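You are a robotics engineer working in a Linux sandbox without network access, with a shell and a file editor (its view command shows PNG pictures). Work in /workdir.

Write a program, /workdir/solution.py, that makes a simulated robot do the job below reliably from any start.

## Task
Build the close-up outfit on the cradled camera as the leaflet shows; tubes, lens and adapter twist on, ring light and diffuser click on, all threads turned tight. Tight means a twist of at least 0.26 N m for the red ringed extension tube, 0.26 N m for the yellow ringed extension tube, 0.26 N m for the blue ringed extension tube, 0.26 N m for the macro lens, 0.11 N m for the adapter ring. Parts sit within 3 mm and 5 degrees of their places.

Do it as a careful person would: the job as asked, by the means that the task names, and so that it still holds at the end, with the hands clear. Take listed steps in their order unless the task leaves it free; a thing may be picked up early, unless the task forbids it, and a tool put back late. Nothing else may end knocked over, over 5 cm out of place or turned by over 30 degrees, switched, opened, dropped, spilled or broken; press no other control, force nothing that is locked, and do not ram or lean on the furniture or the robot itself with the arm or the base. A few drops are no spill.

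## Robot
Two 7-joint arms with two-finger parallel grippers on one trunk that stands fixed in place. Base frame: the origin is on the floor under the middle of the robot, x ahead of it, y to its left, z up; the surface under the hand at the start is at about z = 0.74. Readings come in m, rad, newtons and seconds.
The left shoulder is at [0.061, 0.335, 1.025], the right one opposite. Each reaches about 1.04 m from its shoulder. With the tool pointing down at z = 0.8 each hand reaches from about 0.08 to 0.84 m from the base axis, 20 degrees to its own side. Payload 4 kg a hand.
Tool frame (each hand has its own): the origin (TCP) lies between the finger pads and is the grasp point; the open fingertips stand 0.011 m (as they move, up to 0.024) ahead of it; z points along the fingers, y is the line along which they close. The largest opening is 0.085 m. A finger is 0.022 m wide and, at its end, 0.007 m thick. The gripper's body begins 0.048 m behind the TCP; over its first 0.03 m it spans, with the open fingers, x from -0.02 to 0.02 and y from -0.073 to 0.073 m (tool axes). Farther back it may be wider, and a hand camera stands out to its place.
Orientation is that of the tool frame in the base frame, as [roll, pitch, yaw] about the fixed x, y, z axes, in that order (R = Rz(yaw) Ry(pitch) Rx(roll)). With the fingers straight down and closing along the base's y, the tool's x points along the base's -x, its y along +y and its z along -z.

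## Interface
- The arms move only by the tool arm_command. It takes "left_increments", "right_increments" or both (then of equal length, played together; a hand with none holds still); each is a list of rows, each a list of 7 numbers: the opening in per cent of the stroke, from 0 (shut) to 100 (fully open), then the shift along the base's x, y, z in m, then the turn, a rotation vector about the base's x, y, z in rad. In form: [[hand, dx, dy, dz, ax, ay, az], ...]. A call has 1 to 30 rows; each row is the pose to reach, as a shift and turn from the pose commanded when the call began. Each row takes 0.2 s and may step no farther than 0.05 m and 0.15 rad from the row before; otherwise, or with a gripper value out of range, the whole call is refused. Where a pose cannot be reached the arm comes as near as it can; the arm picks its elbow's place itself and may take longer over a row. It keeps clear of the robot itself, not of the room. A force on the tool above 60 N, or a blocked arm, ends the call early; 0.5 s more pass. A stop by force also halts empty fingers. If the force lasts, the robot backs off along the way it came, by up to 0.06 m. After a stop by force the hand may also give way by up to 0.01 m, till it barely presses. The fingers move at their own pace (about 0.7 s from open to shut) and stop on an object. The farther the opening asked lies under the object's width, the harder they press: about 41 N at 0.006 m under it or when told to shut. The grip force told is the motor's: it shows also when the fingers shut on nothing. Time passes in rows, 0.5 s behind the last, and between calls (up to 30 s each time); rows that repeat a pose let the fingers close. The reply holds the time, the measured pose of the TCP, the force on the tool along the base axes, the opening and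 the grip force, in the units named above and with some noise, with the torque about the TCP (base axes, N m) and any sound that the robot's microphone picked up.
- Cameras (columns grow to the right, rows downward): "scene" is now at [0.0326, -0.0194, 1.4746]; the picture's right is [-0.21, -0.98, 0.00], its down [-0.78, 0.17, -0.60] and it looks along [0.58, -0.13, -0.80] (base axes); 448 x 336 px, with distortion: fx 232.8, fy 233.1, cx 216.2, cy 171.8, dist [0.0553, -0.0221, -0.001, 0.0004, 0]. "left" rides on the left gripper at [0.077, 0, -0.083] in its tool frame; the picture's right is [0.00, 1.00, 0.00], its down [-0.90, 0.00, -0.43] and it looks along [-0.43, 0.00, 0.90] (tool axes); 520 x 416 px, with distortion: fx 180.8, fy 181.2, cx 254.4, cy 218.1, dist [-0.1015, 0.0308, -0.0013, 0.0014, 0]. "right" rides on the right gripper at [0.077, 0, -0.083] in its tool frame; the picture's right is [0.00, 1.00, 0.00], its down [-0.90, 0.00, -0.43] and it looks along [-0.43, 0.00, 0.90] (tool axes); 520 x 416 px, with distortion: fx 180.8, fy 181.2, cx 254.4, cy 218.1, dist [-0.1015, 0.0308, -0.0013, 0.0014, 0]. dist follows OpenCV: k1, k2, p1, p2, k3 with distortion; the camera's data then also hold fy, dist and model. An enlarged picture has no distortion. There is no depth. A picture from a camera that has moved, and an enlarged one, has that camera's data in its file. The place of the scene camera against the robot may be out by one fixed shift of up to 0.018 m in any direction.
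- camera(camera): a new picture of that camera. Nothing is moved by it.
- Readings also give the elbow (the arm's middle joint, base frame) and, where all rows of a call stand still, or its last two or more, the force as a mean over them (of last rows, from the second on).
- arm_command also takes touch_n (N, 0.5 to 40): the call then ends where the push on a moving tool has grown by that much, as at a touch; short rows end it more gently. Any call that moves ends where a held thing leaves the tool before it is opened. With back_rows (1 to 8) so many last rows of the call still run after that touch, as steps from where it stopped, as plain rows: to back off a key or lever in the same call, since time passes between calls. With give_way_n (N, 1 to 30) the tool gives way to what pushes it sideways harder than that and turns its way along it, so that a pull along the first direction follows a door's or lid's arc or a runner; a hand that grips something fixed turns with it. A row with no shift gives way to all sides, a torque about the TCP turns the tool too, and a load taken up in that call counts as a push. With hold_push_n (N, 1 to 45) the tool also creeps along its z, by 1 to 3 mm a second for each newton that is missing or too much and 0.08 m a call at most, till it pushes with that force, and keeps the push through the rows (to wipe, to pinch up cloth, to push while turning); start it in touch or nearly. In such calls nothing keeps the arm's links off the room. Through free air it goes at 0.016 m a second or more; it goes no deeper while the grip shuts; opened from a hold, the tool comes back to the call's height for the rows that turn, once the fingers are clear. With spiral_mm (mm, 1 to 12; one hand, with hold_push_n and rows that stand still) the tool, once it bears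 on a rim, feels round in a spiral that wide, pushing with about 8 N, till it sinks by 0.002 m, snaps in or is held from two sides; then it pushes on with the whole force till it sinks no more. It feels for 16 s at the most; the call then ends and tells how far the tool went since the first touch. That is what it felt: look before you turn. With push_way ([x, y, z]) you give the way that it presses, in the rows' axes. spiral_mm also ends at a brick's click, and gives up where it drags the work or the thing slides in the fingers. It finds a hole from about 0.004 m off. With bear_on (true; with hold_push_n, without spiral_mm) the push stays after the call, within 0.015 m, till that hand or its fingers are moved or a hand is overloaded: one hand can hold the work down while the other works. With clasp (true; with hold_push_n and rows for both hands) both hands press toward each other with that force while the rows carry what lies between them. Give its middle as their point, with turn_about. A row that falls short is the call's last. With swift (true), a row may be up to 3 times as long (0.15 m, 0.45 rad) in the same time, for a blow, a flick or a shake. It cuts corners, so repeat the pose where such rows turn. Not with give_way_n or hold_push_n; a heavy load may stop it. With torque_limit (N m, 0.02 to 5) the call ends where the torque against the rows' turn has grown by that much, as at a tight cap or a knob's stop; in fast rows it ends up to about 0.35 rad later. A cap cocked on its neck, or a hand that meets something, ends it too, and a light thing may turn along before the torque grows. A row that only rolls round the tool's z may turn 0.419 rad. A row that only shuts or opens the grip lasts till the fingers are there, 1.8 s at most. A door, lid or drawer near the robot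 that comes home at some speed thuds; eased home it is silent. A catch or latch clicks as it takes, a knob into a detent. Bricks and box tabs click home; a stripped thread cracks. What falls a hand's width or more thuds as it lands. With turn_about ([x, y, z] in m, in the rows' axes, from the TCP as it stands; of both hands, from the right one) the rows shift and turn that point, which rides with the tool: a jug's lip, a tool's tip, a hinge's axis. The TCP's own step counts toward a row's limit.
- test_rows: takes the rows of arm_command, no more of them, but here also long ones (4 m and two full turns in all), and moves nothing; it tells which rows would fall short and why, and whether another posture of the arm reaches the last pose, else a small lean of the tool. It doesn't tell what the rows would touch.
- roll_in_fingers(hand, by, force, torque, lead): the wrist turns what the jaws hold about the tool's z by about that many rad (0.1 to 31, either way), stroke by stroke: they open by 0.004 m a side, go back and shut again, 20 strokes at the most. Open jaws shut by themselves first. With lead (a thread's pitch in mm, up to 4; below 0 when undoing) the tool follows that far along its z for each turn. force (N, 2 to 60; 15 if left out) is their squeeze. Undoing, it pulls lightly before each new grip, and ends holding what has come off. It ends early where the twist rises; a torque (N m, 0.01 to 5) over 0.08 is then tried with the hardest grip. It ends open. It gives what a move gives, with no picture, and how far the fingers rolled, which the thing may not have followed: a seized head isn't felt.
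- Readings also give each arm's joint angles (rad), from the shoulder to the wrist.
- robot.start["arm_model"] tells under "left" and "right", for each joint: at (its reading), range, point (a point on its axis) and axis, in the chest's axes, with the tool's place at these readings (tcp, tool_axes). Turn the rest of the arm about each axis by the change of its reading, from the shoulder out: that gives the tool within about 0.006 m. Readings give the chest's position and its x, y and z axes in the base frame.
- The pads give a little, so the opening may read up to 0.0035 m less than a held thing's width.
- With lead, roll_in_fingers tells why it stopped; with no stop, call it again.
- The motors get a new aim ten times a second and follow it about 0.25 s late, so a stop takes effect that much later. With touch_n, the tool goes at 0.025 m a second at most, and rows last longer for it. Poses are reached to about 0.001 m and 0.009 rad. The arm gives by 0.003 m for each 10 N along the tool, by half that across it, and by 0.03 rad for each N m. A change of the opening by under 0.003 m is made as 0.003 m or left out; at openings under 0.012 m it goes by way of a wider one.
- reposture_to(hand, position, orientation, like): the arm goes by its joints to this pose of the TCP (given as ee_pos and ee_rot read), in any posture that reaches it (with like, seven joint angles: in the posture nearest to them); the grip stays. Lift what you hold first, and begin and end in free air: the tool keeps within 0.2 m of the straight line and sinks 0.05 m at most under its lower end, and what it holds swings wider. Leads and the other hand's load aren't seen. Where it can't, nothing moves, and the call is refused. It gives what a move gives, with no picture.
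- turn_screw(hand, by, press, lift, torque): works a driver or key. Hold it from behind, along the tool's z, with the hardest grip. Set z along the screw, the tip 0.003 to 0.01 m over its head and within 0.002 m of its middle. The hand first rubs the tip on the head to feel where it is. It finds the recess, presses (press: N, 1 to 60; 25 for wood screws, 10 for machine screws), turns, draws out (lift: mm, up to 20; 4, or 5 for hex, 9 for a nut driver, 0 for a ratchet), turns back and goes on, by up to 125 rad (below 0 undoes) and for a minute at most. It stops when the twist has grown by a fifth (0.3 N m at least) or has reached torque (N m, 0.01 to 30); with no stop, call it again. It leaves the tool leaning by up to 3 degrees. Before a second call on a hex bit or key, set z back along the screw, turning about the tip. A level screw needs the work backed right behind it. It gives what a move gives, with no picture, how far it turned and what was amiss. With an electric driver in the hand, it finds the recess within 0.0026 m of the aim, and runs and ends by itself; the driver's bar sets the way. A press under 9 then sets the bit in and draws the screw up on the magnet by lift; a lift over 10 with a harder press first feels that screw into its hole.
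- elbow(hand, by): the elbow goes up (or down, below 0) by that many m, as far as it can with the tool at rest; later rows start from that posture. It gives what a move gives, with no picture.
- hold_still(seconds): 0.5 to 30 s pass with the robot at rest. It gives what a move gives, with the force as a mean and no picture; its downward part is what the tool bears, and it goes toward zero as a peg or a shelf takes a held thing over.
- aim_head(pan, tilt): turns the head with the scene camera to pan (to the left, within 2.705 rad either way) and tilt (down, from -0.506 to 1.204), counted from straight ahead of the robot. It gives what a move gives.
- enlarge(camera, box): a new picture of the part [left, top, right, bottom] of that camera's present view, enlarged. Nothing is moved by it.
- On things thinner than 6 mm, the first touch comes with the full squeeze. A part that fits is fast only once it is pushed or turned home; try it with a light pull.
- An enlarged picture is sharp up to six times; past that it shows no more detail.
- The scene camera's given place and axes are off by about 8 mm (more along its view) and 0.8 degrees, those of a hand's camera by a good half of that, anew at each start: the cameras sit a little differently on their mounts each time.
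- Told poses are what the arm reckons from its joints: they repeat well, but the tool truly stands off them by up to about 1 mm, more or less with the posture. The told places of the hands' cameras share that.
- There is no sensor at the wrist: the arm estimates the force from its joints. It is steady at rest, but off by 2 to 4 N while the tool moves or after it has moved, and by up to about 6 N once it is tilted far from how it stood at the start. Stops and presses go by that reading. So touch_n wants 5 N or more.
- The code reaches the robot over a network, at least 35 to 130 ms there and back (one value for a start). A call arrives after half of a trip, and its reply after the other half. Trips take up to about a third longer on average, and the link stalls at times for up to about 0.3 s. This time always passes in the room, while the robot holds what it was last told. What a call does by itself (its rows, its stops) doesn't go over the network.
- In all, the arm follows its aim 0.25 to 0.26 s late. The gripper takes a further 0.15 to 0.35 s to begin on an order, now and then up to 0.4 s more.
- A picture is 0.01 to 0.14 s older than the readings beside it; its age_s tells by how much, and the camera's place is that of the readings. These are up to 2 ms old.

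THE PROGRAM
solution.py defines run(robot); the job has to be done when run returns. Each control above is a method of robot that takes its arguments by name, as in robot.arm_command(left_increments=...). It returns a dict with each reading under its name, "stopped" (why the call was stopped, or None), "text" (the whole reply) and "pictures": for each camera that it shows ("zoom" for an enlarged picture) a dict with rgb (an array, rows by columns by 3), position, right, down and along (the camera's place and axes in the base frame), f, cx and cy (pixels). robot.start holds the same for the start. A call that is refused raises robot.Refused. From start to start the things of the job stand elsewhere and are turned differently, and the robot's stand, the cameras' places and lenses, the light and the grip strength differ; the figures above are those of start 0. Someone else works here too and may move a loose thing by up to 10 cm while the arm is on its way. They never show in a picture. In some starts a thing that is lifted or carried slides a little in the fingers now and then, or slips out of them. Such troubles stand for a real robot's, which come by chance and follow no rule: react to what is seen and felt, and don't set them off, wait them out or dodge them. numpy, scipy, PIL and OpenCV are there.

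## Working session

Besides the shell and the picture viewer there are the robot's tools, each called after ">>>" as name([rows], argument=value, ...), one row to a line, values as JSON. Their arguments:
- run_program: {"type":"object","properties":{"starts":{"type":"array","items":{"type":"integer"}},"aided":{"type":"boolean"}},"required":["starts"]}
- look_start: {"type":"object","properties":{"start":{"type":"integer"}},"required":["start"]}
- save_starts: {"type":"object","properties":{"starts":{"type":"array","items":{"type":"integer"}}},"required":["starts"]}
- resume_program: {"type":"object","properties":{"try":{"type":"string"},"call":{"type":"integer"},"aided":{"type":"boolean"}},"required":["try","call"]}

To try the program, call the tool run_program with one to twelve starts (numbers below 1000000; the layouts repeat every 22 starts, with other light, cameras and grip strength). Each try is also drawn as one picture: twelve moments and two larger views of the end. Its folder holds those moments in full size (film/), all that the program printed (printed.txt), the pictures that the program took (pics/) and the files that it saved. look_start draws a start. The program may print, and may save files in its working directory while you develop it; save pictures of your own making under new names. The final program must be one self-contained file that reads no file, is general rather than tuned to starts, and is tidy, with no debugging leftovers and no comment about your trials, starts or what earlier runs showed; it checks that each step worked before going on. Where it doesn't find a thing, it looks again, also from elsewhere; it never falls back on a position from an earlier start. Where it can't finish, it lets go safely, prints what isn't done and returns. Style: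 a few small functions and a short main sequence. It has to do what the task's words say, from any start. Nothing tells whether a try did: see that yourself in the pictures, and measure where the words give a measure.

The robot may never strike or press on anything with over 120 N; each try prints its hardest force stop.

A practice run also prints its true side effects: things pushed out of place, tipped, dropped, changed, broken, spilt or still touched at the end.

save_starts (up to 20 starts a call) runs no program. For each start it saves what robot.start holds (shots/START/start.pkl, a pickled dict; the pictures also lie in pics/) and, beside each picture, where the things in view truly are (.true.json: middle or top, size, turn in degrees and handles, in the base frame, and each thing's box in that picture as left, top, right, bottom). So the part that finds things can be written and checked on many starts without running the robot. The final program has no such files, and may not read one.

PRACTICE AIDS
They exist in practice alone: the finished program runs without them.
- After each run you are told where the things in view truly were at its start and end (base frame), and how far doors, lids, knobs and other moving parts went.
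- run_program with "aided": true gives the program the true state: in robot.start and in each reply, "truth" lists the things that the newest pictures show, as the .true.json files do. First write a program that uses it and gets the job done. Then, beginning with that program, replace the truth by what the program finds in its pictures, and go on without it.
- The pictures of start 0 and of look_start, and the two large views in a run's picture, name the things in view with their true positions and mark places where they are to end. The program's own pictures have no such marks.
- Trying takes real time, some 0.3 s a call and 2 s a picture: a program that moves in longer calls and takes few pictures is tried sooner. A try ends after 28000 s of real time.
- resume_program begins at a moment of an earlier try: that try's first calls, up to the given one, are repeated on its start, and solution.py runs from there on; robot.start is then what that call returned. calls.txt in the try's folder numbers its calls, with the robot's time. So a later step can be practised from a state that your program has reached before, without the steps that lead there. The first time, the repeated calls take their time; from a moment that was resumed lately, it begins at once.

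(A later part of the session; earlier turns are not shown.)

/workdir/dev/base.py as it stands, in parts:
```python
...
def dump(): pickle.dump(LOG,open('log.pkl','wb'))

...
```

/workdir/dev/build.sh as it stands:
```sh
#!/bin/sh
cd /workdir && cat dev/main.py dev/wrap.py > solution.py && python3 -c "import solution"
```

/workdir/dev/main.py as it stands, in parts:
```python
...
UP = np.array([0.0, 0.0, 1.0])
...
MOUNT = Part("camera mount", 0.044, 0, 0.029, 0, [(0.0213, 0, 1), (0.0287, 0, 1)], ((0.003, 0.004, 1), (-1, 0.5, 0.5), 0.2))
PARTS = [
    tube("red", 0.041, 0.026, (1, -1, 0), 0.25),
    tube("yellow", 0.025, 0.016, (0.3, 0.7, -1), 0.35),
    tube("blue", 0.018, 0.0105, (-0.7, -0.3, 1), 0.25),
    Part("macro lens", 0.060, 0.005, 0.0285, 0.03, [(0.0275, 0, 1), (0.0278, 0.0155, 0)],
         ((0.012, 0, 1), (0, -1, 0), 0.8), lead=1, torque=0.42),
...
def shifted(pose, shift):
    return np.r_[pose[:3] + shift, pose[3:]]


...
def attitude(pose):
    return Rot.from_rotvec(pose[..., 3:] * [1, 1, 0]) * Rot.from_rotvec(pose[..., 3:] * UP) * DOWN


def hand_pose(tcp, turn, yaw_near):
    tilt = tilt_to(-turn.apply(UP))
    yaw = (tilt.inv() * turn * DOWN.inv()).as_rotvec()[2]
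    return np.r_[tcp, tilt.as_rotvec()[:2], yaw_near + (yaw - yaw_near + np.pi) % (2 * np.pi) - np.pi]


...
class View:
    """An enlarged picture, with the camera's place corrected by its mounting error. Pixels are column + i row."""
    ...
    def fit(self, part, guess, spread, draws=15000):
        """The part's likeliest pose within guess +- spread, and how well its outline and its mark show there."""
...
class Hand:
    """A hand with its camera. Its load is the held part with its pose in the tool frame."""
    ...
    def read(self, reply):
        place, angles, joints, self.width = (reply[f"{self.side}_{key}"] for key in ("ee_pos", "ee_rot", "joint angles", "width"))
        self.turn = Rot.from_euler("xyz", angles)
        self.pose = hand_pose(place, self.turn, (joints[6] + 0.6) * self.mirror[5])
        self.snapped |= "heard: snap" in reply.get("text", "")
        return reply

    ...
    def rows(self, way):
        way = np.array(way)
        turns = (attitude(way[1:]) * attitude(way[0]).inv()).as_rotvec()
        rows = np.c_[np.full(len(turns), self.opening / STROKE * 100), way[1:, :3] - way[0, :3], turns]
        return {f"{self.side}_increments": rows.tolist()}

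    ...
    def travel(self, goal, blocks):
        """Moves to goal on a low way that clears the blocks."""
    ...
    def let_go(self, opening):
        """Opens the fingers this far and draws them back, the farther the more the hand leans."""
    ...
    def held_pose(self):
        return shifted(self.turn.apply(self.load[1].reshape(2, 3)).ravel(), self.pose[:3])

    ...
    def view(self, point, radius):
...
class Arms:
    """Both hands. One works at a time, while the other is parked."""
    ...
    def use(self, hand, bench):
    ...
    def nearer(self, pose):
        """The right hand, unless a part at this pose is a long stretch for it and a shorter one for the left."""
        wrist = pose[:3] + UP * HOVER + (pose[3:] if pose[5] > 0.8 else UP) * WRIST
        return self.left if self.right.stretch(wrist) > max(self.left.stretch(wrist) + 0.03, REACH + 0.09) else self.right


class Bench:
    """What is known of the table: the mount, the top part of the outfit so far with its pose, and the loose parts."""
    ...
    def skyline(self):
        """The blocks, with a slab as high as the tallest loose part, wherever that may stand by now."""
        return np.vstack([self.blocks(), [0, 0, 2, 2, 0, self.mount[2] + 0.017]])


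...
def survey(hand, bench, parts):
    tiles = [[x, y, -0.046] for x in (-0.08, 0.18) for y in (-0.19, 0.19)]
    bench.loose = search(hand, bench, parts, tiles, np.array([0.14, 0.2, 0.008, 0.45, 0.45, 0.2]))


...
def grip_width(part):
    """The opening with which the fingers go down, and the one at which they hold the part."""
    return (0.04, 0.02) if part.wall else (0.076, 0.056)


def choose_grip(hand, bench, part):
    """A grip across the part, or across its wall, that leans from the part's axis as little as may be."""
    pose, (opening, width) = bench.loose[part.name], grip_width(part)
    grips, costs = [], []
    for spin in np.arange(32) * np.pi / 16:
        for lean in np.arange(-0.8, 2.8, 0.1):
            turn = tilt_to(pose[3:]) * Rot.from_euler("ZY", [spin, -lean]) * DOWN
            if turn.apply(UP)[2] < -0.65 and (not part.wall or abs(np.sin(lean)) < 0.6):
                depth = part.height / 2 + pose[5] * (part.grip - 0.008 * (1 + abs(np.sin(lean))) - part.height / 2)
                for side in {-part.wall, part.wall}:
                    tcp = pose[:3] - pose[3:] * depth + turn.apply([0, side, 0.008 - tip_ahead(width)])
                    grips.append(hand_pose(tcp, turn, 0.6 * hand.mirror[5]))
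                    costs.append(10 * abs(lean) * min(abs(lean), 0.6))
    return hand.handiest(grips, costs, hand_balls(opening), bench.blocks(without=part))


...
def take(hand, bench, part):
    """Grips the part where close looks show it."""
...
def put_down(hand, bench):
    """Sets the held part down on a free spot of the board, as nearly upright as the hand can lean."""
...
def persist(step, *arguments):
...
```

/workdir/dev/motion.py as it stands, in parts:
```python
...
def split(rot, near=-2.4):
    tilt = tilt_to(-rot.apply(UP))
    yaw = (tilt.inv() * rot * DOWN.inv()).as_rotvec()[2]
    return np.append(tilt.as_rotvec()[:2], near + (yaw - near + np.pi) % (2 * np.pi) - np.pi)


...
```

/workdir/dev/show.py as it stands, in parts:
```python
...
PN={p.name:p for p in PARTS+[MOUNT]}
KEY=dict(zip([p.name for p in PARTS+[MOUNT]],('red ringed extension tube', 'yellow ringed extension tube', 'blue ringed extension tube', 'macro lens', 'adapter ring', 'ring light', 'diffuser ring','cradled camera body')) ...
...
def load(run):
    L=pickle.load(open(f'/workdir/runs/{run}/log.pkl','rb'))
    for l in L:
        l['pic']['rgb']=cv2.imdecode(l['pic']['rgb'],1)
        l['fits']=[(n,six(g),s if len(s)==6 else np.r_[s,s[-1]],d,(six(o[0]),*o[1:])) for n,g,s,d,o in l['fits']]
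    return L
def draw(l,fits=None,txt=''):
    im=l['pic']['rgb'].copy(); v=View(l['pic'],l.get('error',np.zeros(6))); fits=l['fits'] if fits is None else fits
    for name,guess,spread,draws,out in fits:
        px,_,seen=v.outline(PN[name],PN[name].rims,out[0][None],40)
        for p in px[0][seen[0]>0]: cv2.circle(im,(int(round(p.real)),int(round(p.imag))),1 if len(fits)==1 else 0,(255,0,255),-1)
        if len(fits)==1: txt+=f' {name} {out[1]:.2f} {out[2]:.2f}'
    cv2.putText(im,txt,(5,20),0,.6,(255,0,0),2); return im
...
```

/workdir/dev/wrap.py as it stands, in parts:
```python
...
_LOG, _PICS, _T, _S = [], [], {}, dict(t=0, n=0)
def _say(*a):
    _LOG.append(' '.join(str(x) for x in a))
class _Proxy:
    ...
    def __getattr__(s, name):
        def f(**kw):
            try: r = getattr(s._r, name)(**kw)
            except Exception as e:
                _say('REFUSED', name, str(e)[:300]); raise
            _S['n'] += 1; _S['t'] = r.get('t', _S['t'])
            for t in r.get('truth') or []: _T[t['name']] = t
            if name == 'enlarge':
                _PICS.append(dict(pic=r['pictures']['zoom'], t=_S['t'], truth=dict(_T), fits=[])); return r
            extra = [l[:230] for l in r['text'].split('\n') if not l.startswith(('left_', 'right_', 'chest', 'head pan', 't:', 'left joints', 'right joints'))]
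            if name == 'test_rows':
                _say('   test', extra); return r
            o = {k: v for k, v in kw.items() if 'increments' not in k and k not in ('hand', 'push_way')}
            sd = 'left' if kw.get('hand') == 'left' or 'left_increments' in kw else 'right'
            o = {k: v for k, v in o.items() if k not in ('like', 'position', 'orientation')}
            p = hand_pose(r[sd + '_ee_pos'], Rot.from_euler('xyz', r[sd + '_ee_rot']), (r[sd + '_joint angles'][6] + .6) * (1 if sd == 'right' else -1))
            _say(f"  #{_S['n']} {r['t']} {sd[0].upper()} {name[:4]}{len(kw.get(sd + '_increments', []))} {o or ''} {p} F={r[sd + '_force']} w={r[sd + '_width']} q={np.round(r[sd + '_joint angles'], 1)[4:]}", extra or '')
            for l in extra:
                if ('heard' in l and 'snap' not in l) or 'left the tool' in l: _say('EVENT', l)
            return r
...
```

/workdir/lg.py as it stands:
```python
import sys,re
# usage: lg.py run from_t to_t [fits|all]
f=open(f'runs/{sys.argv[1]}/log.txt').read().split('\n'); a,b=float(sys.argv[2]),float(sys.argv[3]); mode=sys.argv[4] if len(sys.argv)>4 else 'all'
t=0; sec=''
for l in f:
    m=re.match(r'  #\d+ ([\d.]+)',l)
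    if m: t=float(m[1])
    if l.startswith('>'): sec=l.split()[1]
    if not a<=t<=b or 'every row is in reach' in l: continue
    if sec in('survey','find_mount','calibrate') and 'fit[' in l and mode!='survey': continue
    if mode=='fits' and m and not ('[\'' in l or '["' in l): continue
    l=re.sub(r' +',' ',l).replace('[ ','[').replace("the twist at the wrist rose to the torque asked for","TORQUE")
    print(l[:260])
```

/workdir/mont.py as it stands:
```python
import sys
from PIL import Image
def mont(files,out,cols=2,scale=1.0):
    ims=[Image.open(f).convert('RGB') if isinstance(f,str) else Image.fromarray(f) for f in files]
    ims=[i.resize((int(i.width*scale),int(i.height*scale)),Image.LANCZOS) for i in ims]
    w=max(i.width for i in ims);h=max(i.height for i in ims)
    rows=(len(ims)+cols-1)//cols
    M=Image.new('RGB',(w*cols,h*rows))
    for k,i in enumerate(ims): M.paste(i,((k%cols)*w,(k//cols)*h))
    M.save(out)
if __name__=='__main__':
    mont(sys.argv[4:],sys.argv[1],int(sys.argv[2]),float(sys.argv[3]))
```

```bash
cd /workdir; cat > dev/refit.py <<'EOF'
import sys,time,collections,glob,os,re
sys.path.insert(0,'/workdir/dev')
from show import *
from multiprocessing import Pool
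def sections(run):
    sec={}; s=''
    for l in open(f'/workdir/runs/{run}/log.txt'):
        if l.startswith('>'): s=l.split()[1]
        m=re.match(r'   fit\[(\d+)\]',l)
        if m: sec[int(m[1])]=s
    return sec
def job(run):
    L=load(run); sec=sections(run); R=[]
    for i,l in enumerate(L):
        if sec.get(i) in ('survey','find_mount',None): continue
        v=View(l['pic'],l['error'])
        for name,guess,spread,draws,out in l['fits']:
            p=PN[name]; t0=time.time(); o=v.fit(p,guess,spread,draws); dt=time.time()-t0
            t=l['truth'].get(KEY[name])
            def err(pose):
                c=pose[:3]-pose[3:]*p.height/2
                if p is MOUNT: c=pose[:3]+[0.007,0.004,-0.0175]
                return np.r_[(c-t['centre'])*1000, np.degrees(np.arccos(pose[5].clip(-1,1)))-t['tilt']]
            R.append((sec[i],name,run,i,*err(out[0]),out[1],out[2],*err(o[0]),o[1],o[2],dt))
    return R
if __name__=='__main__':
    cv2.setNumThreads(1)
    runs=[os.path.basename(r) for a in sys.argv[1:] for r in sorted(glob.glob(f'/workdir/runs/{a}*'))]
    with Pool(2) as P: R=sum(P.map(job,runs),[])
    pickle.dump(R,open('/workdir/dev/refit.pkl','wb'))
    G=collections.defaultdict(list)
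    for r in R: G[r[0],r[1]].append(r[4:])
    for k in sorted(G):
        v=np.array(G[k]); s=f'{k[0]:10}{k[1]:13}{len(v):3}'
        for o in (0,6):
            w=v[:,o:o+6]; xy=np.hypot(w[:,0],w[:,1])
            s+=f' | q {np.percentile(w[:,4],5):.2f} {np.median(w[:,4]):.2f} xy {np.median(xy):.1f} {np.percentile(xy,90):.1f} z {np.percentile(w[:,2],10):.1f} {np.median(w[:,2]):.1f} {np.percentile(w[:,2],90):.1f} a {np.percentile(abs(w[:,3]),90):.1f}'
        print(s,f'{v[:,-1].mean():.2f}s')
EOF
export OMP_NUM_THREADS=1 OPENBLAS_NUM_THREADS=1; time python3 dev/refit.py 017 018
```

```text
calibrate camera mount 112 | q 0.63 0.72 xy 3.9 6.8 z -5.9 0.1 5.8 a 1.1 | q 0.63 0.71 xy 3.9 6.8 z -5.9 0.2 5.7 a 1.2 0.28s
calibrate red tube      28 | q 0.58 0.72 xy 5.3 7.8 z -3.4 -1.4 6.4 a 1.0 | q 0.56 0.64 xy 5.4 7.8 z -3.4 -0.6 7.1 a 1.6 0.40s
calibrate yellow tube    7 | q 0.57 0.67 xy 6.2 9.3 z 11.6 13.0 14.4 a 0.7 | q 0.54 0.62 xy 6.5 9.7 z 11.6 13.1 14.9 a 1.1 0.38s
inspect   adapter ring  28 | q 0.56 0.60 xy 0.6 1.2 z -0.4 0.2 1.1 a 0.9 | q 0.53 0.56 xy 0.6 1.2 z -0.4 0.3 1.1 a 0.9 0.30s
inspect   blue tube     30 | q 0.60 0.63 xy 1.3 2.0 z 0.2 0.8 1.5 a 1.6 | q 0.56 0.59 xy 1.4 2.1 z 0.4 1.0 1.7 a 1.8 0.40s
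inspect   diffuser      26 | q 0.57 0.59 xy 0.8 1.1 z -0.6 -0.1 0.6 a 0.8 | q 0.54 0.56 xy 0.7 1.1 z -0.7 -0.2 0.4 a 0.9 0.29s
inspect   macro lens    30 | q 0.72 0.78 xy 0.8 1.4 z -0.8 -0.2 0.5 a 0.5 | q 0.69 0.75 xy 0.8 1.3 z -0.8 -0.2 0.5 a 0.5 0.26s
inspect   red tube      30 | q 0.64 0.67 xy 1.1 1.6 z -0.1 0.8 1.3 a 0.9 | q 0.56 0.59 xy 1.0 1.6 z -0.2 0.6 1.2 a 1.1 0.38s
inspect   ring light    28 | q 0.76 0.83 xy 0.7 1.2 z 0.0 0.6 1.3 a 0.7 | q 0.78 0.83 xy 0.7 1.2 z 0.1 0.7 1.3 a 0.7 0.26s
inspect   yellow tube   30 | q 0.62 0.65 xy 1.2 1.8 z -0.2 0.8 1.5 a 1.4 | q 0.58 0.60 xy 1.3 1.9 z 0.0 1.0 1.6 a 1.5 0.37s
put_on    adapter ring  30 | q 0.51 0.61 xy 0.8 1.3 z -0.6 0.4 1.3 a 1.7 | q 0.49 0.61 xy 0.8 1.3 z -0.7 0.3 1.4 a 1.7 0.33s
put_on    blue tube     30 | q 0.44 0.65 xy 0.6 1.1 z -1.7 0.2 1.2 a 1.9 | q 0.42 0.62 xy 0.6 1.0 z -1.8 -0.1 1.4 a 1.9 0.41s
put_on    camera mount  15 | q 0.54 0.66 xy 0.7 1.2 z -1.0 -0.7 0.0 a 1.8 | q 0.54 0.63 xy 0.6 1.2 z -1.0 -0.4 0.2 a 1.9 0.29s
put_on    diffuser      13 | q 0.42 0.45 xy 0.8 1.4 z -1.3 -0.6 0.2 a 0.5 | q 0.41 0.44 xy 0.8 1.4 z -1.6 -0.7 0.2 a 0.6 0.26s
put_on    macro lens    30 | q 0.41 0.60 xy 1.0 1.7 z -1.6 -0.4 0.3 a 2.3 | q 0.50 0.58 xy 0.9 1.7 z -1.6 -0.4 0.3 a 2.1 0.31s
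put_on    red tube      30 | q 0.52 0.63 xy 0.9 1.5 z -1.6 -0.2 1.3 a 1.7 | q 0.48 0.58 xy 0.7 1.5 z -1.7 -0.5 1.3 a 1.6 0.40s
put_on    ring light    28 | q 0.62 0.68 xy 1.0 1.6 z -0.6 0.7 1.8 a 0.6 | q 0.62 0.66 xy 1.0 1.6 z -0.7 0.7 1.8 a 0.6 0.27s
put_on    yellow tube   30 | q 0.45 0.65 xy 0.7 1.7 z -2.0 0.2 1.3 a 2.0 | q 0.43 0.60 xy 0.7 1.6 z -2.6 -0.1 1.4 a 1.9 0.39s
take      adapter ring  38 | q 0.53 0.60 xy 0.9 1.7 z 0.2 0.7 1.3 a 1.0 | q 0.51 0.58 xy 0.9 1.5 z -0.0 0.8 1.4 a 1.5 0.34s
take      blue tube     35 | q 0.47 0.64 xy 1.1 1.8 z -1.5 0.6 1.5 a 1.1 | q 0.42 0.55 xy 1.0 1.8 z -1.8 0.1 1.1 a 1.1 0.36s
take      diffuser      26 | q 0.59 0.70 xy 1.2 1.7 z 0.1 0.9 1.9 a 0.5 | q 0.57 0.70 xy 1.2 1.8 z 0.1 0.9 1.9 a 0.7 0.28s
take      macro lens    34 | q 0.55 0.78 xy 0.7 1.6 z -1.1 -0.4 0.1 a 0.6 | q 0.55 0.74 xy 0.8 1.7 z -1.1 -0.4 0.1 a 0.6 0.28s
take      red tube      34 | q 0.53 0.61 xy 1.2 1.6 z -0.1 0.9 1.9 a 0.9 | q 0.46 0.52 xy 1.1 1.7 z -0.4 0.7 1.8 a 0.9 0.42s
take      ring light    32 | q 0.68 0.74 xy 0.9 1.5 z 0.3 1.1 1.8 a 0.7 | q 0.68 0.75 xy 0.9 1.6 z 0.4 1.1 1.8 a 0.7 0.23s
take      yellow tube   38 | q 0.46 0.63 xy 1.0 1.6 z -1.3 0.8 2.1 a 1.1 | q 0.41 0.52 xy 0.8 1.5 z -1.6 0.4 1.4 a 1.6 0.37s
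real	2m19.677s
user	3m39.670s
sys	0m9.412s
```

```bash
cd /workdir; ls shots | head -30; cat > dev/fake.py <<'EOF'
import sys,pickle,time
sys.path.insert(0,'/workdir/dev')
from main import *
import main
np.set_printoptions(precision=3,suppress=True,linewidth=200)
class Fake:
    class Refused(Exception): pass
    def __init__(s,n=0):
        s.start=pickle.load(open(f'/workdir/shots/{n}/start.pkl','rb')); s.r=dict(s.start,stopped=None,text=''); s.w=.056; s.verbose=True
    def reposture_to(s,hand,position,orientation,like):
        s.r[hand+'_ee_pos']=np.array(position); s.r[hand+'_ee_rot']=np.array(orientation); s._j(hand,orientation[2]); return s.r
    def _j(s,hand,yaw):
        s.r[hand+'_joint angles']=[0]*6+[yaw*(1 if hand=='right' else -1)-.6]
    def test_rows(s,**k): return dict(text='ok')
    def arm_command(s,**k):
        hand='left' if 'left_increments' in k else 'right'; rows=np.array(k[hand+'_increments'])
        assert len(rows)<=30
        R0=Rot.from_euler('xyz',s.r[hand+'_ee_rot']); yaw=(s.r[hand+'_joint angles'][6]+.6)*(1 if hand=='right' else -1); prev=np.zeros(7)
        for row in rows:
            assert np.linalg.norm(row[1:4]-prev[1:4])<.05,('step',row,prev); assert (Rot.from_rotvec(row[4:])*Rot.from_rotvec(prev[4:]).inv()).magnitude()<.15,'turn'
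            prev=row; p=hand_pose(s.r[hand+'_ee_pos']+row[1:4],Rot.from_rotvec(row[4:])*R0,yaw); yaw=p[5]
        s.r[hand+'_ee_pos']=p[:3]; s.r[hand+'_ee_rot']=attitude(p).as_euler('xyz'); s._j(hand,yaw); s.r[hand+'_width']=max(rows[-1,0]*.00085,s.w)
        if s.verbose: print('  ',len(rows),p,'zmax',(rows[:,3].max()-rows[-1,3]+p[2]).round(3))
        return s.r
if __name__=='__main__':
    Hand.look=lambda s,part,guess,*a,**k: guess.copy()
    for part in PARTS:
      for ax in ([0,0,1],[1,0,0],[-1,0,0],[0,1,0],[0,0,-1]):
        if ax[2]==0 and part.height<.024: continue
        f=Fake(); f.verbose=False; f.w=grip_width(part)[1]; arms=Arms(f); b=Bench(np.array([.55,-.05,.7915])); ax=np.array(ax,float)
        c=np.array([.66,-.17,.748+(part.height/2 if ax[2] else part.radius)]); b.loose[part.name]=np.r_[c+ax*part.height/2,ax]
        h=arms.right; t0=time.time()
        try:
            take(h,b,part); print(part.name,ax,'grip',h.pose-np.r_[c,0,0,0],'load',h.load[1],end=' ')
            put_down(h,b); print('down',h.pose,'tilt',np.degrees(np.arccos(h.held_pose()[5])).round(),round(time.time()-t0,1))
        except Trouble as e: print(part.name,ax,'TROUBLE',e)
EOF
python3 dev/fake.py
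```

```text
0
1
10
11
12
13
14
15
16
17
18
19
2
20
21
22
23
3
4
5
6
7
8
9
red tube [0. 0. 1.] grip [ 0.    -0.     0.015  0.     0.     0.393] load [ 0.    -0.    -0.006  0.    -0.    -1.   ] down [ 0.66  -0.05   0.778  0.    -0.     0.4  ] tilt 0.0 0.9
red tube [1. 0. 0.] grip [ 0.003 -0.     0.012  0.     0.271 -0.   ] load [ 0.02  -0.     0.007  0.964 -0.    -0.267] down [ 0.664 -0.061  0.769  1.183  0.404  1.9  ] tilt 3.0 0.7
red tube [-1.  0.  0.] grip [-0.009 -0.     0.009  0.    -0.771  0.   ] load [-0.015 -0.    -0.002 -0.717 -0.    -0.697] down [ 0.664 -0.057  0.776  0.624  0.318 -1.1  ] tilt 6.0 0.5
red tube [0. 1. 0.] grip [ 0.     0.009  0.009 -0.771  0.     1.571] load [ 0.015 -0.    -0.002  0.717 -0.    -0.697] down [ 0.663 -0.058  0.772  0.757  0.259  1.9  ] tilt 0.0 0.4
red tube [ 0.  0. -1.] grip [ 0.003 -0.008  0.017  0.778  0.322 -1.178] load [0.022 0.    0.032 0.746 0.    0.666] down [ 0.622  0.064  0.778 -0.897 -0.871 -0.8  ] tilt 60.0 0.4
yellow tube [0. 0. 1.] grip [ 0.    -0.     0.017  0.     0.     0.393] load [-0.     0.     0.004  0.    -0.    -1.   ] down [ 0.66  -0.05   0.772  0.    -0.     0.4  ] tilt 0.0 0.5
yellow tube [1. 0. 0.] grip [ 0.003 -0.     0.012  0.     0.271 -0.   ] load [ 0.012  0.     0.009  0.964 -0.    -0.267] down [ 0.664 -0.061  0.761  1.183  0.404  1.9  ] tilt 3.0 0.4
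yellow tube [-1.  0.  0.] grip [-0.009 -0.     0.009  0.    -0.771  0.   ] load [-0.009 -0.     0.004 -0.717 -0.    -0.697] down [ 0.664 -0.057  0.768  0.624  0.318 -1.1  ] tilt 6.0 0.4
yellow tube [0. 1. 0.] grip [ 0.     0.009  0.009 -0.771  0.     1.571] load [ 0.009 -0.     0.004  0.717 -0.    -0.697] down [ 0.663 -0.058  0.764  0.757  0.259  1.9  ] tilt 0.0 0.4
yellow tube [ 0.  0. -1.] grip [ 0.003 -0.008  0.019  0.778  0.322 -1.178] load [0.017 0.    0.028 0.746 0.    0.666] down [ 0.621  0.065  0.773 -0.897 -0.871 -0.8  ] tilt 60.0 0.4
blue tube [0. 0. 1.] grip [ 0.    -0.     0.019  0.     0.     0.393] load [-0.    0.    0.01  0.   -0.   -1.  ] down [ 0.66  -0.05   0.771  0.    -0.     0.4  ] tilt 0.0 0.5
blue tube [ 0.  0. -1.] grip [ 0.003 -0.008  0.021  0.778  0.322 -1.178] load [0.016 0.    0.027 0.746 0.    0.666] down [ 0.619  0.066  0.77  -0.897 -0.871 -0.8  ] tilt 60.0 0.4
macro lens [0. 0. 1.] grip [ 0.    -0.     0.02   0.     0.     0.393] load [ 0.   -0.   -0.01  0.   -0.   -1.  ] down [ 0.66  -0.05   0.793  0.    -0.     0.4  ] tilt 0.0 0.5
macro lens [1. 0. 0.] grip [ 0.003 -0.     0.012  0.     0.271 -0.   ] load [ 0.029 -0.     0.004  0.964 -0.    -0.267] down [ 0.664 -0.061  0.778  1.183  0.404  1.9  ] tilt 3.0 0.4
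macro lens [-1.  0.  0.] grip [-0.009 -0.     0.009  0.    -0.771  0.   ] load [-0.022 -0.    -0.009 -0.717 -0.    -0.697] down [ 0.664 -0.057  0.785  0.624  0.318 -1.1  ] tilt 6.0 0.4
macro lens [0. 1. 0.] grip [ 0.     0.009  0.009 -0.771  0.     1.571] load [ 0.022 -0.    -0.009  0.717 -0.    -0.697] down [ 0.66  -0.059  0.782  0.8    0.023  1.6  ] tilt 0.0 0.4
macro lens [ 0.  0. -1.] grip [ 0.003 -0.008  0.022  0.778  0.322 -1.178] load [0.033 0.    0.042 0.746 0.    0.666] down [ 0.618  0.067  0.78  -0.897 -0.871 -0.8  ] tilt 60.0 0.4
adapter ring [0. 0. 1.] grip [ 0.    -0.     0.016  0.     0.     0.393] load [-0.     0.     0.006  0.    -0.    -1.   ] down [ 0.66  -0.05   0.769  0.    -0.     0.4  ] tilt 0.0 0.5
adapter ring [ 0.  0. -1.] grip [ 0.003 -0.008  0.018  0.778  0.322 -1.178] load [0.015 0.    0.026 0.746 0.    0.666] down [ 0.571  0.09   0.772 -0.897 -0.871 -0.8  ] tilt 60.0 0.4
ring light [0. 0. 1.] grip [ 0.011 -0.032  0.024  0.038 -0.092  0.393] load [ 0.    -0.034  0.016  0.1   -0.    -0.995] down [ 0.672 -0.082  0.776  0.039 -0.092  0.4  ] tilt 0.0 0.6
ring light [ 0.  0. -1.] grip [-0.017 -0.031  0.025  0.454  0.454 -0.785] load [ 0.012 -0.034  0.033  0.598  0.     0.801] down [ 0.674 -0.116  0.788  1.052 -0.675  1.   ] tilt 72.0 0.4
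diffuser [0. 0. 1.] grip [ 0.012 -0.035  0.024  0.038 -0.092  0.393] load [ 0.    -0.037  0.016  0.1   -0.    -0.995] down [ 0.698 -0.084  0.776  0.039 -0.092  0.4  ] tilt 0.0 0.7
diffuser [ 0.  0. -1.] grip [-0.019 -0.033  0.025  0.454  0.454 -0.785] load [ 0.012 -0.037  0.033  0.598  0.     0.801] down [ 0.676 -0.117  0.792  1.052 -0.675  1.   ] tilt 72.0 0.5
```

```bash
cd /workdir; python3 - <<'EOF'
s=open('dev/main.py').read()
s=s.replace("costs.append(10 * abs(lean) * min(abs(lean), 0.6))","costs.append(6 * abs(lean))")
open('dev/main.py','w').write(s)
EOF
cat > dev/x2.py <<'EOF'

def mirrored(p):
    m = lambda c: (c[0], p.height - c[1], -c[2])
    return p._replace(rims=[m(c) for c in p.rims], mark=(m(p.mark[0]), *p.mark[1:]))
def flip(p, pose): return np.r_[pose[:3] - pose[3:] * p.height, -pose[3:]]
_K = dict(zip([p.name for p in PARTS], ('red ringed extension tube', 'yellow ringed extension tube', 'blue ringed extension tube', 'macro lens', 'adapter ring', 'ring light', 'diffuser ring')))
def _run(robot):
    arms = Arms(robot); bench = Bench(persist(find_mount, arms.right)); hand = arms.right
    survey(hand, bench, PARTS)
    for i, part in enumerate(list(PARTS)):
        M = PARTS[i] = mirrored(part)
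        if part.name not in bench.loose: continue
        bench.loose[part.name] = flip(part, bench.loose[part.name])
        hand = arms.use(arms.nearer(bench.loose[part.name]), bench)
        try:
            take(hand, bench, M); put_down(hand, bench)
        except Trouble as e: print(part.name, e)
        hand.let_go(grip_width(part)[0])
        hand = arms.use(arms.right, bench)
        hand.travel(np.r_[bench.mount + [-0.1, 0.0, 0.25], 0, -0.25, 0], bench.skyline())
        hand.view(bench.mount + [0.05, 0, -0.04], 0.3)
        t = _T[_K[part.name]]; c = np.array(t['centre']); print(part.name, t['tilt'], c); _say('RESULT', t)
        bench.loose[part.name] = np.r_[c + UP * part.height / 2, UP]
        for off in ([-0.055, 0.0, 0.10, 0, 0, 1.57], [0, 0, 0.06, 0, 0, 0.2]):
            try:
                hand.travel(shifted(np.array(off), c), bench.skyline()); hand.view(c, 0.06)
            except Trouble as e: print(e)
    for x, y in ((-0.1, 0.1), (-0.1, -0.12), (-0.2, 0)):
        hand.travel(np.r_[bench.mount + [x, y, 0.25], 0, -0.25, 0], bench.skyline())
        for tile in bench.mount + [[x, y, -0.046] for x in (-0.08, 0.18) for y in (-0.19, 0.19)]:
            hand.view(tile, 0.19)
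EOF
cat dev/main.py dev/wrap.py dev/x2.py > solution.py; python3 -c "import solution"
```

```text
(no output)
```

>>> run_program(starts=[21,3], aided=true)

```text
start 21: the program ran to its end; ended at 297 s after 199 calls; force stops 0; side effects: none; picture: runs/019_start21/film.png
truly, at the start (base frame, m): red ringed extension tube middle [0.541, 0.078, 0.768], turned 0.0 degrees; yellow ringed extension tube middle [0.638, 0.061, 0.76], turned 94.0 degrees; blue ringed extension tube middle [0.731, -0.297, 0.757], turned -66.0 degrees; macro lens middle [0.463, 0.039, 0.778], turned -178.0 degrees; adapter ring middle [0.645, -0.14, 0.758], turned -90.0 degrees; ring light middle [0.628, -0.315, 0.756], turned 166.0 degrees; diffuser ring middle [0.727, -0.18, 0.756], turned -90.0 degrees; cradled camera body middle [0.547, -0.115, 0.774], turned -90.0 degrees; close-up work board middle [0.615, -0.115, 0.755], turned -90.0 degrees; blue plug middle [0.499, 0.36, 0.746], turned -90.0 degrees; blue lead middle [0.67, 0.36, 0.743]; red plug middle [0.499, 0.4, 0.746], turned -90.0 degrees; red lead middle [0.67, 0.4, 0.743]; white plug middle [0.5, -0.58, 0.745], turned -90.0 degrees
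truly, at the end (base frame, m): red ringed extension tube middle [0.633, -0.205, 0.775], turned 134.0 degrees; yellow ringed extension tube middle [0.631, 0.001, 0.76], turned -28.0 degrees; blue ringed extension tube middle [0.548, -0.245, 0.757], turned 76.0 degrees; macro lens middle [0.696, -0.014, 0.776], turned -174.0 degrees; adapter ring middle [0.549, 0.0, 0.776], turned -148.0 degrees; ring light middle [0.596, -0.259, 0.791], turned -149.0 degrees; diffuser ring middle [0.727, -0.18, 0.756], turned -90.0 degrees; cradled camera body middle [0.547, -0.115, 0.774], turned -90.0 degrees; close-up work board middle [0.615, -0.115, 0.755], turned -90.0 degrees; red plug middle [0.499, 0.4, 0.746], turned -90.0 degrees; blue plug middle [0.499, 0.36, 0.746], turned -90.0 degrees
red tube 90 [ 0.633 -0.205  0.775]
yellow tube 180 [0.631 0.001 0.76 ]
blue tube 180 [ 0.55  -0.245  0.757]
macro lens 90 [ 0.696 -0.014  0.776]
adapter ring 90 [0.549 0.    0.776]
ring light 90 [ 0.596 -0.259  0.791]
the arm fell short
[279.7 #177 take] diffuser the arm fell short
diffuser 0 [ 0.727 -0.18   0.756]
the arm fell short
end t 296.8

start 3: the program ran to its end; ended at 228 s after 121 calls; force stops 0; side effects: none; picture: runs/019_start3/film.png
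truly, at the start (base frame, m): red ringed extension tube middle [0.575, 0.019, 0.768], turned 151.0 degrees; yellow ringed extension tube middle [0.75, -0.072, 0.76], turned 44.0 degrees; blue ringed extension tube middle [0.756, 0.021, 0.757], turned 169.0 degrees; macro lens middle [0.551, -0.432, 0.77], turned 171.0 degrees; adapter ring middle [0.634, -0.113, 0.758], turned -25.0 degrees; ring light middle [0.669, -0.385, 0.755], turned 36.0 degrees; diffuser ring middle [0.727, -0.23, 0.756], turned -90.0 degrees; cradled camera body middle [0.547, -0.165, 0.774], turned -90.0 degrees; blue plug middle [0.499, 0.31, 0.746], turned -90.0 degrees; close-up work board middle [0.615, -0.165, 0.755], turned -90.0 degrees; red plug middle [0.499, 0.35, 0.746], turned -90.0 degrees
truly, at the end (base frame, m): red ringed extension tube middle [0.575, 0.019, 0.768], turned 151.0 degrees; yellow ringed extension tube middle [0.75, -0.072, 0.76], turned 44.0 degrees; blue ringed extension tube middle [0.608, -0.285, 0.757], turned -159.0 degrees; macro lens middle [0.696, -0.13, 0.776], turned 167.0 degrees; adapter ring middle [0.525, -0.267, 0.776], turned -167.0 degrees; ring light middle [0.466, -0.087, 0.791], turned -2.0 degrees; diffuser ring middle [0.727, -0.23, 0.756], turned -90.0 degrees; cradled camera body middle [0.547, -0.165, 0.774], turned -90.0 degrees; close-up work board middle [0.615, -0.165, 0.755], turned -90.0 degrees; blue plug middle [0.499, 0.31, 0.746], turned -90.0 degrees
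[63.1 #26 take] red tube the arm fell short
red tube 0 [0.575 0.019 0.768]
[82.2 #36 take] yellow tube the arm fell short
yellow tube 0 [ 0.75  -0.072  0.76 ]
the arm fell short
blue tube 180 [ 0.608 -0.285  0.757]
macro lens 90 [ 0.696 -0.13   0.776]
adapter ring 90 [ 0.525 -0.267  0.776]
 _run
    hand.travel(np.r_[bench.mount + [-0.1, 0.0, 0.25], 0, -0.25, 0], bench.skyline())
    ~~~~~~~~~~~^^^^^^^^^^^^^^^^^^^^^^^^^^^^^^^^^^^^^^^^^^^^^^^^^^^^^^^^^^^^^^^^^^^^^^
  File "solution.py", line 289, in travel
    self.follow(*way, goal)
    ~~~~~~~~~~~^^^^^^^^^^^^
  File "solution.py", line 278, in follow
    require(np.linalg.norm(self.pose[:3] - way[-1][:3]) < 0.01, "the arm fell short")
    ~~~~~~~^^^^^^^^^^^^^^^^^^^^^^^^^^^^^^^^^^^^^^^^^^^^^^^^^^^^^^^^^^^^^^^^^^^^^^^^^^
  File "solution.py", line 61, in require
    raise Trouble(complaint)
<run_path>.Trouble: the arm fell short

end t 228.1
```

View /workdir/runs/019_start21/film.png

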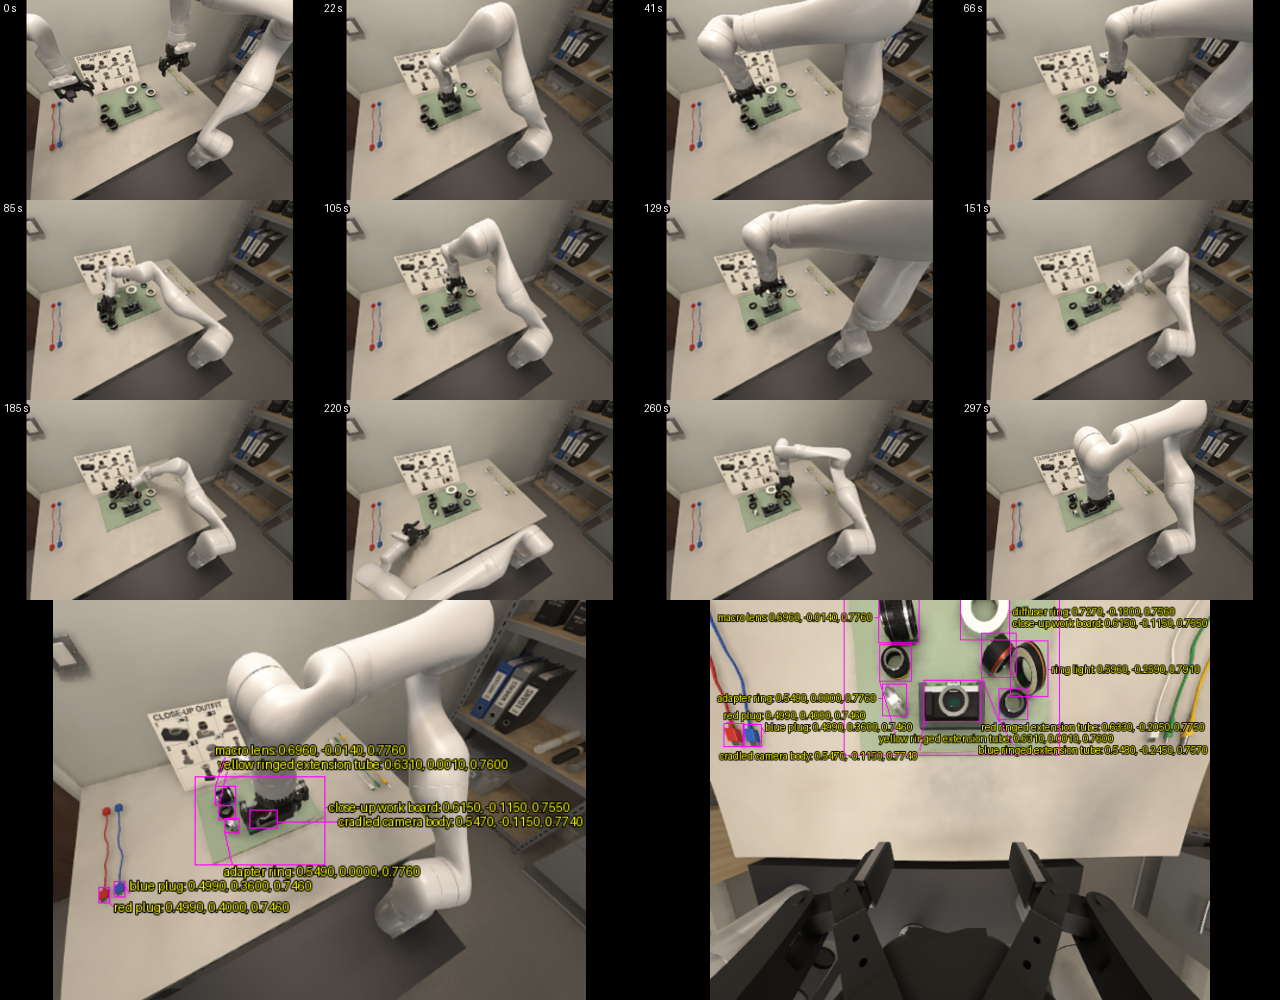

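```bash
cd /workdir; python3 lg.py 019_start3 45 86 | cut -c1-330; echo; python3 lg.py 019_start21 270 285; python3 lg.py 019_start3 205 230
```

```text
 #26 63.1 R arm_17 [0.6107 0.0301 0.8641 -0.6788 -0.2514 1.6215] F=[0.8, -0.5, -0.4] w=0.0852 q=[1. 2. 0.9] ['right hand out of reach, approached as far as the arm can: row 16 (row 16: joint 4 at its end (1 is at the shoulder); short by 0.012 m and 0.087 rad)'
TROUBLE take the arm fell short
 #27 64.4 R arm_1 [0.6108 0.03 0.864 -0.6788 -0.2514 1.6215] F=[0.9, -0.6, -0.2] w=0.0764 q=[1. 2. 0.9] 
 #28 65.5 R arm_2 [0.6083 0.0332 0.8687 -0.6756 -0.2545 1.6221] F=[0.6, 0.0, -0.3] w=0.0764 q=[1. 2. 0.9] ['right hand out of reach, approached as far as the arm can: row 1 (row 1: joint 4 at its end (1 is at the shoulder); short by 0.023 m and 0.0 rad)']
 #29 70.1 R arm_16 [0.4394 -0.1698 1.0418 0.0014 -0.251 -0.0008] F=[1.8, 0.4, 1.5] w=0.0852 q=[0.2 1. -0.6] 
RESULT {'name': 'red ringed extension tube', 'centre': [0.575, 0.019, 0.768], 'size': [0.057, 0.054, 0.041], 'yaw': 151.0, 'tilt': 0, 'foot_top_z': [0.748, 0.789]}
 #31 73.9 R arm_15 [0.5198 0.0192 0.8674 -0.003 -0.0006 1.569 ] F=[1.4, -0.4, 1.0] w=0.0852 q=[0.5 1.2 0.6] 
 #33 77.3 R arm_13 [0.5756 0.0184 0.8285 0.0012 0.0023 0.204 ] F=[1.0, 0.0, 0.6] w=0.0852 q=[0.2 1.1 -0.5] 
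> take t=77.3 yellow tube
 #36 82.2 R arm_22 [0.7578 -0.0257 0.8851 -0.5653 -0.4764 2.0107] F=[0.3, -0.6, 1.4] w=0.0852 q=[0.8 1.6 1.4] ['right hand out of reach, approached as far as the arm can: row 18 (row 18: joint 4 at its end (1 is at the shoulder); short by 0.011 m and 0.035 rad
TROUBLE take the arm fell short
 #37 83.5 R arm_1 [0.7577 -0.0257 0.8851 -0.5648 -0.4774 2.0111] F=[0.4, -0.6, 1.1] w=0.0764 q=[0.8 1.6 1.4] 
 #38 85.7 R arm_2 [0.7388 -0.0067 0.9143 -0.5619 -0.4833 2.0133] F=[1.7, -0.4, 1.6] w=0.0764 q=[0.7 1.7 1.4] ['right hand out of reach, approached as far as the arm can: row 2 (row 2: joint 4 at its end (1 is at the shoulder); short by 0.02 m and 0.0 rad)']

 #175 275.2 R arm_24 [0.7384 -0.1446 0.8277 -0.3541 -0.5338 -0.6509] F=[0.9, -0.1, -0.5] w=0.04 q=[-1.5 -1.4 1.2] 
 #176 279.0 R arm_24 [0.7384 -0.1455 0.8133 -0.3597 -0.5314 1.2264] F=[-0.3, -0.9, -2.1] w=0.04 q=[-1.5 -1.3 3.1] ['right hand out of reach, approached as far as the arm can: row 16 (row 16: joint 7 at its end (1 is at the shoulder); short by 0.001 m and 0.175
 #177 279.7 R arm_1 [0.7385 -0.1455 0.8133 -0.3581 -0.532 1.2257] F=[-0.3, -1.0, -2.1] w=0.04 q=[-1.5 -1.3 3.1] ['right hand out of reach, approached as far as the arm can: row 1 (row 1: joint 7 at its end (1 is at the shoulder); short by 0.001 m and 0.122 rad
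TROUBLE take the arm fell short
 #178 280.5 R arm_1 [0.7385 -0.1455 0.8132 -0.3581 -0.532 1.2257] F=[-0.3, -0.9, -2.1] w=0.04 q=[-1.5 -1.3 3.1] 
 #179 281.4 R arm_2 [0.7122 -0.1281 0.8542 -0.3581 -0.532 1.2257] F=[1.0, -1.2, -0.8] w=0.04 q=[-1.6 -1.3 3. ] 
 #180 284.6 R arm_13 [0.4398 -0.1199 1.0407 0.0016 -0.255 0.0002] F=[1.5, 0.3, 0.3] w=0.0852 q=[-2.4 -1.3 1.9] 
RESULT {'name': 'diffuser ring', 'centre': [0.727, -0.18, 0.756], 'size': [0.094, 0.094, 0.017], 'yaw': -90.0, 'tilt': 0, 'foot_top_z': [0.748, 0.765]}
 #105 205.2 R arm_13 [0.5248 -0.2669 0.8368 0.0033 0.0017 0.197 ] F=[1.0, -0.6, 1.6] w=0.0852 q=[2.3 -1.1 -2.3] 
> take t=205.2 ring light
 #108 208.3 R arm_10 [0.6338 -0.3504 0.8597 -0.3808 0.3621 0.9715] F=[-0.5, 0.3, 0.2] w=0.0852 q=[2.7 -1.8 -2. ] 
 fit[33] ring light [0.669 -0.3835 0.7489] ax=[0. 0.15 -0.99] 171deg d=[1.4 -1.2 -2.2] q=0.82 m=0.99 err=[-0. 1.2 2.3] tilt=9
 #111 210.8 R arm_3 [0.6523 -0.3645 0.8553 -0.3667 0.3696 0.9657] F=[-0.6, 0.0, -0.1] w=0.0404 q=[2.6 -1.9 -2. ] 
 #112 211.8 R arm_2 [0.6492 -0.3619 0.808 -0.3703 0.3682 0.9681] F=[0.3, -0.1, 0.8] w=0.0404 q=[2.6 -1.8 -2. ] 
 fit[34] ring light [0.6691 -0.3837 0.7479] ax=[0. 0.15 -0.99] 171deg d=[0.1 -0.2 -1.1] q=0.77 m=0.89 err=[0.1 1. 1.3] tilt=9
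 #114 213.9 R arm_5 {'touch_n': 10} [0.6476 -0.3609 0.7856 -0.3687 0.3671 0.9682] F=[0.4, -0.5, 0.8] w=0.0404 q=[2.6 -1.7 -2. ] 
 #115 215.3 R arm_1 [0.6476 -0.361 0.7863 -0.3696 0.369 0.9661] F=[0.1, -0.8, 1.8] w=0.0168 q=[2.6 -1.7 -2. ] 
> put_down t=215.3
 #117 220.7 R arm_18 [0.4563 -0.0498 0.8026 1.0501 -0.6781 0.9922] F=[0.2, -1.5, 2.1] w=0.0164 q=[0.8 -1.7 0.3] 
 #118 222.3 R arm_5 {'touch_n': 6} [0.4576 -0.0494 0.7901 1.0493 -0.6831 0.9979] F=[-0.3, -1.8, 4.7] w=0.0164 q=[0.8 -1.7 0.3] 
 #119 224.0 R arm_1 [0.4577 -0.0495 0.7889 1.0516 -0.6814 0.9993] F=[0.9, -1.1, 2.0] w=0.0404 q=[0.8 -1.7 0.3] 
 #120 225.7 R arm_3 [0.4271 -0.097 0.808 1.0453 -0.6781 0.9959] F=[1.4, -1.0, 2.7] w=0.0404 q=[0.9 -1.3 0.8] ['right hand out of reach, approached as far as the arm can: row 2 (row 2: joint 4 at its end (1 is at the shoulder); short by 0.007 m and 0.0 rad)']
 #121 228.1 R arm_14 [0.4273 -0.0967 0.818 1.0523 -0.671 0.9996] F=[1.1, -1.1, 2.6] w=0.0848 q=[0.4 -0.8 1.5] ['right hand out of reach, approached as far as the arm can: row 1 (row 1: joint 4 at its end (1 is at the shoulder); short by 0.018 m and 0.0 rad)']
Traceback (most recent call last):
 File "solution.py", line 689, in run
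 try: _run(_Proxy(robot))
 ~~~~^^^^^^^^^^^^^^^
 File "solution.py", line 715, in _run
 hand.travel(np.r_[bench.mount + [-0.1, 0.0, 0.25], 0, -0.25, 0], bench.skyline())
 ~~~~~~~~~~~^^^^^^^^^^^^^^^^^^^^^^^^^^^^^^^^^^^^^^^^^^^^^^^^^^^^^^^^^^^^^^^^^^^^^^
 File "solution.py", line 289, in travel
 self.follow(*way, goal)
 ~~~~~~~~~~~^^^^^^^^^^^^
 File "solution.py", line 278, in follow
 require(np.linalg.norm(self.pose[:3] - way[-1][:3]) < 0.01, "the arm fell short")
 ~~~~~~~^^^^^^^^^^^^^^^^^^^^^^^^^^^^^^^^^^^^^^^^^^^^^^^^^^^^^^^^^^^^^^^^^^^^^^^^^^
 File "solution.py", line 61, in require
 raise Trouble(complaint)
<run_path>.Trouble: the arm fell short
```

```bash
cd /workdir; cat > /tmp/l.py <<'EOF'
import sys; sys.path.insert(0,'/workdir/dev')
from show import *
L=load('019_start21')
idx=[i for i,l in enumerate(L) if not l['fits']]
print(idx,[L[i]['pic']['rgb'].shape for i in idx[:3]])
sel=[i for k,i in enumerate(idx[:18]) if k%3]
mont([draw(L[i],txt=str(i)) for i in sel],'/workdir/pics/a.png',4,0.75)
EOF
python3 /tmp/l.py
```

```text
[19, 20, 21, 24, 25, 26, 29, 30, 31, 34, 35, 36, 39, 40, 41, 44, 45, 47, 48, 49, 50, 51, 52, 53, 54, 55, 56, 57, 58, 59, 60] [(417, 520, 3), (417, 520, 3), (417, 520, 3)]
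```

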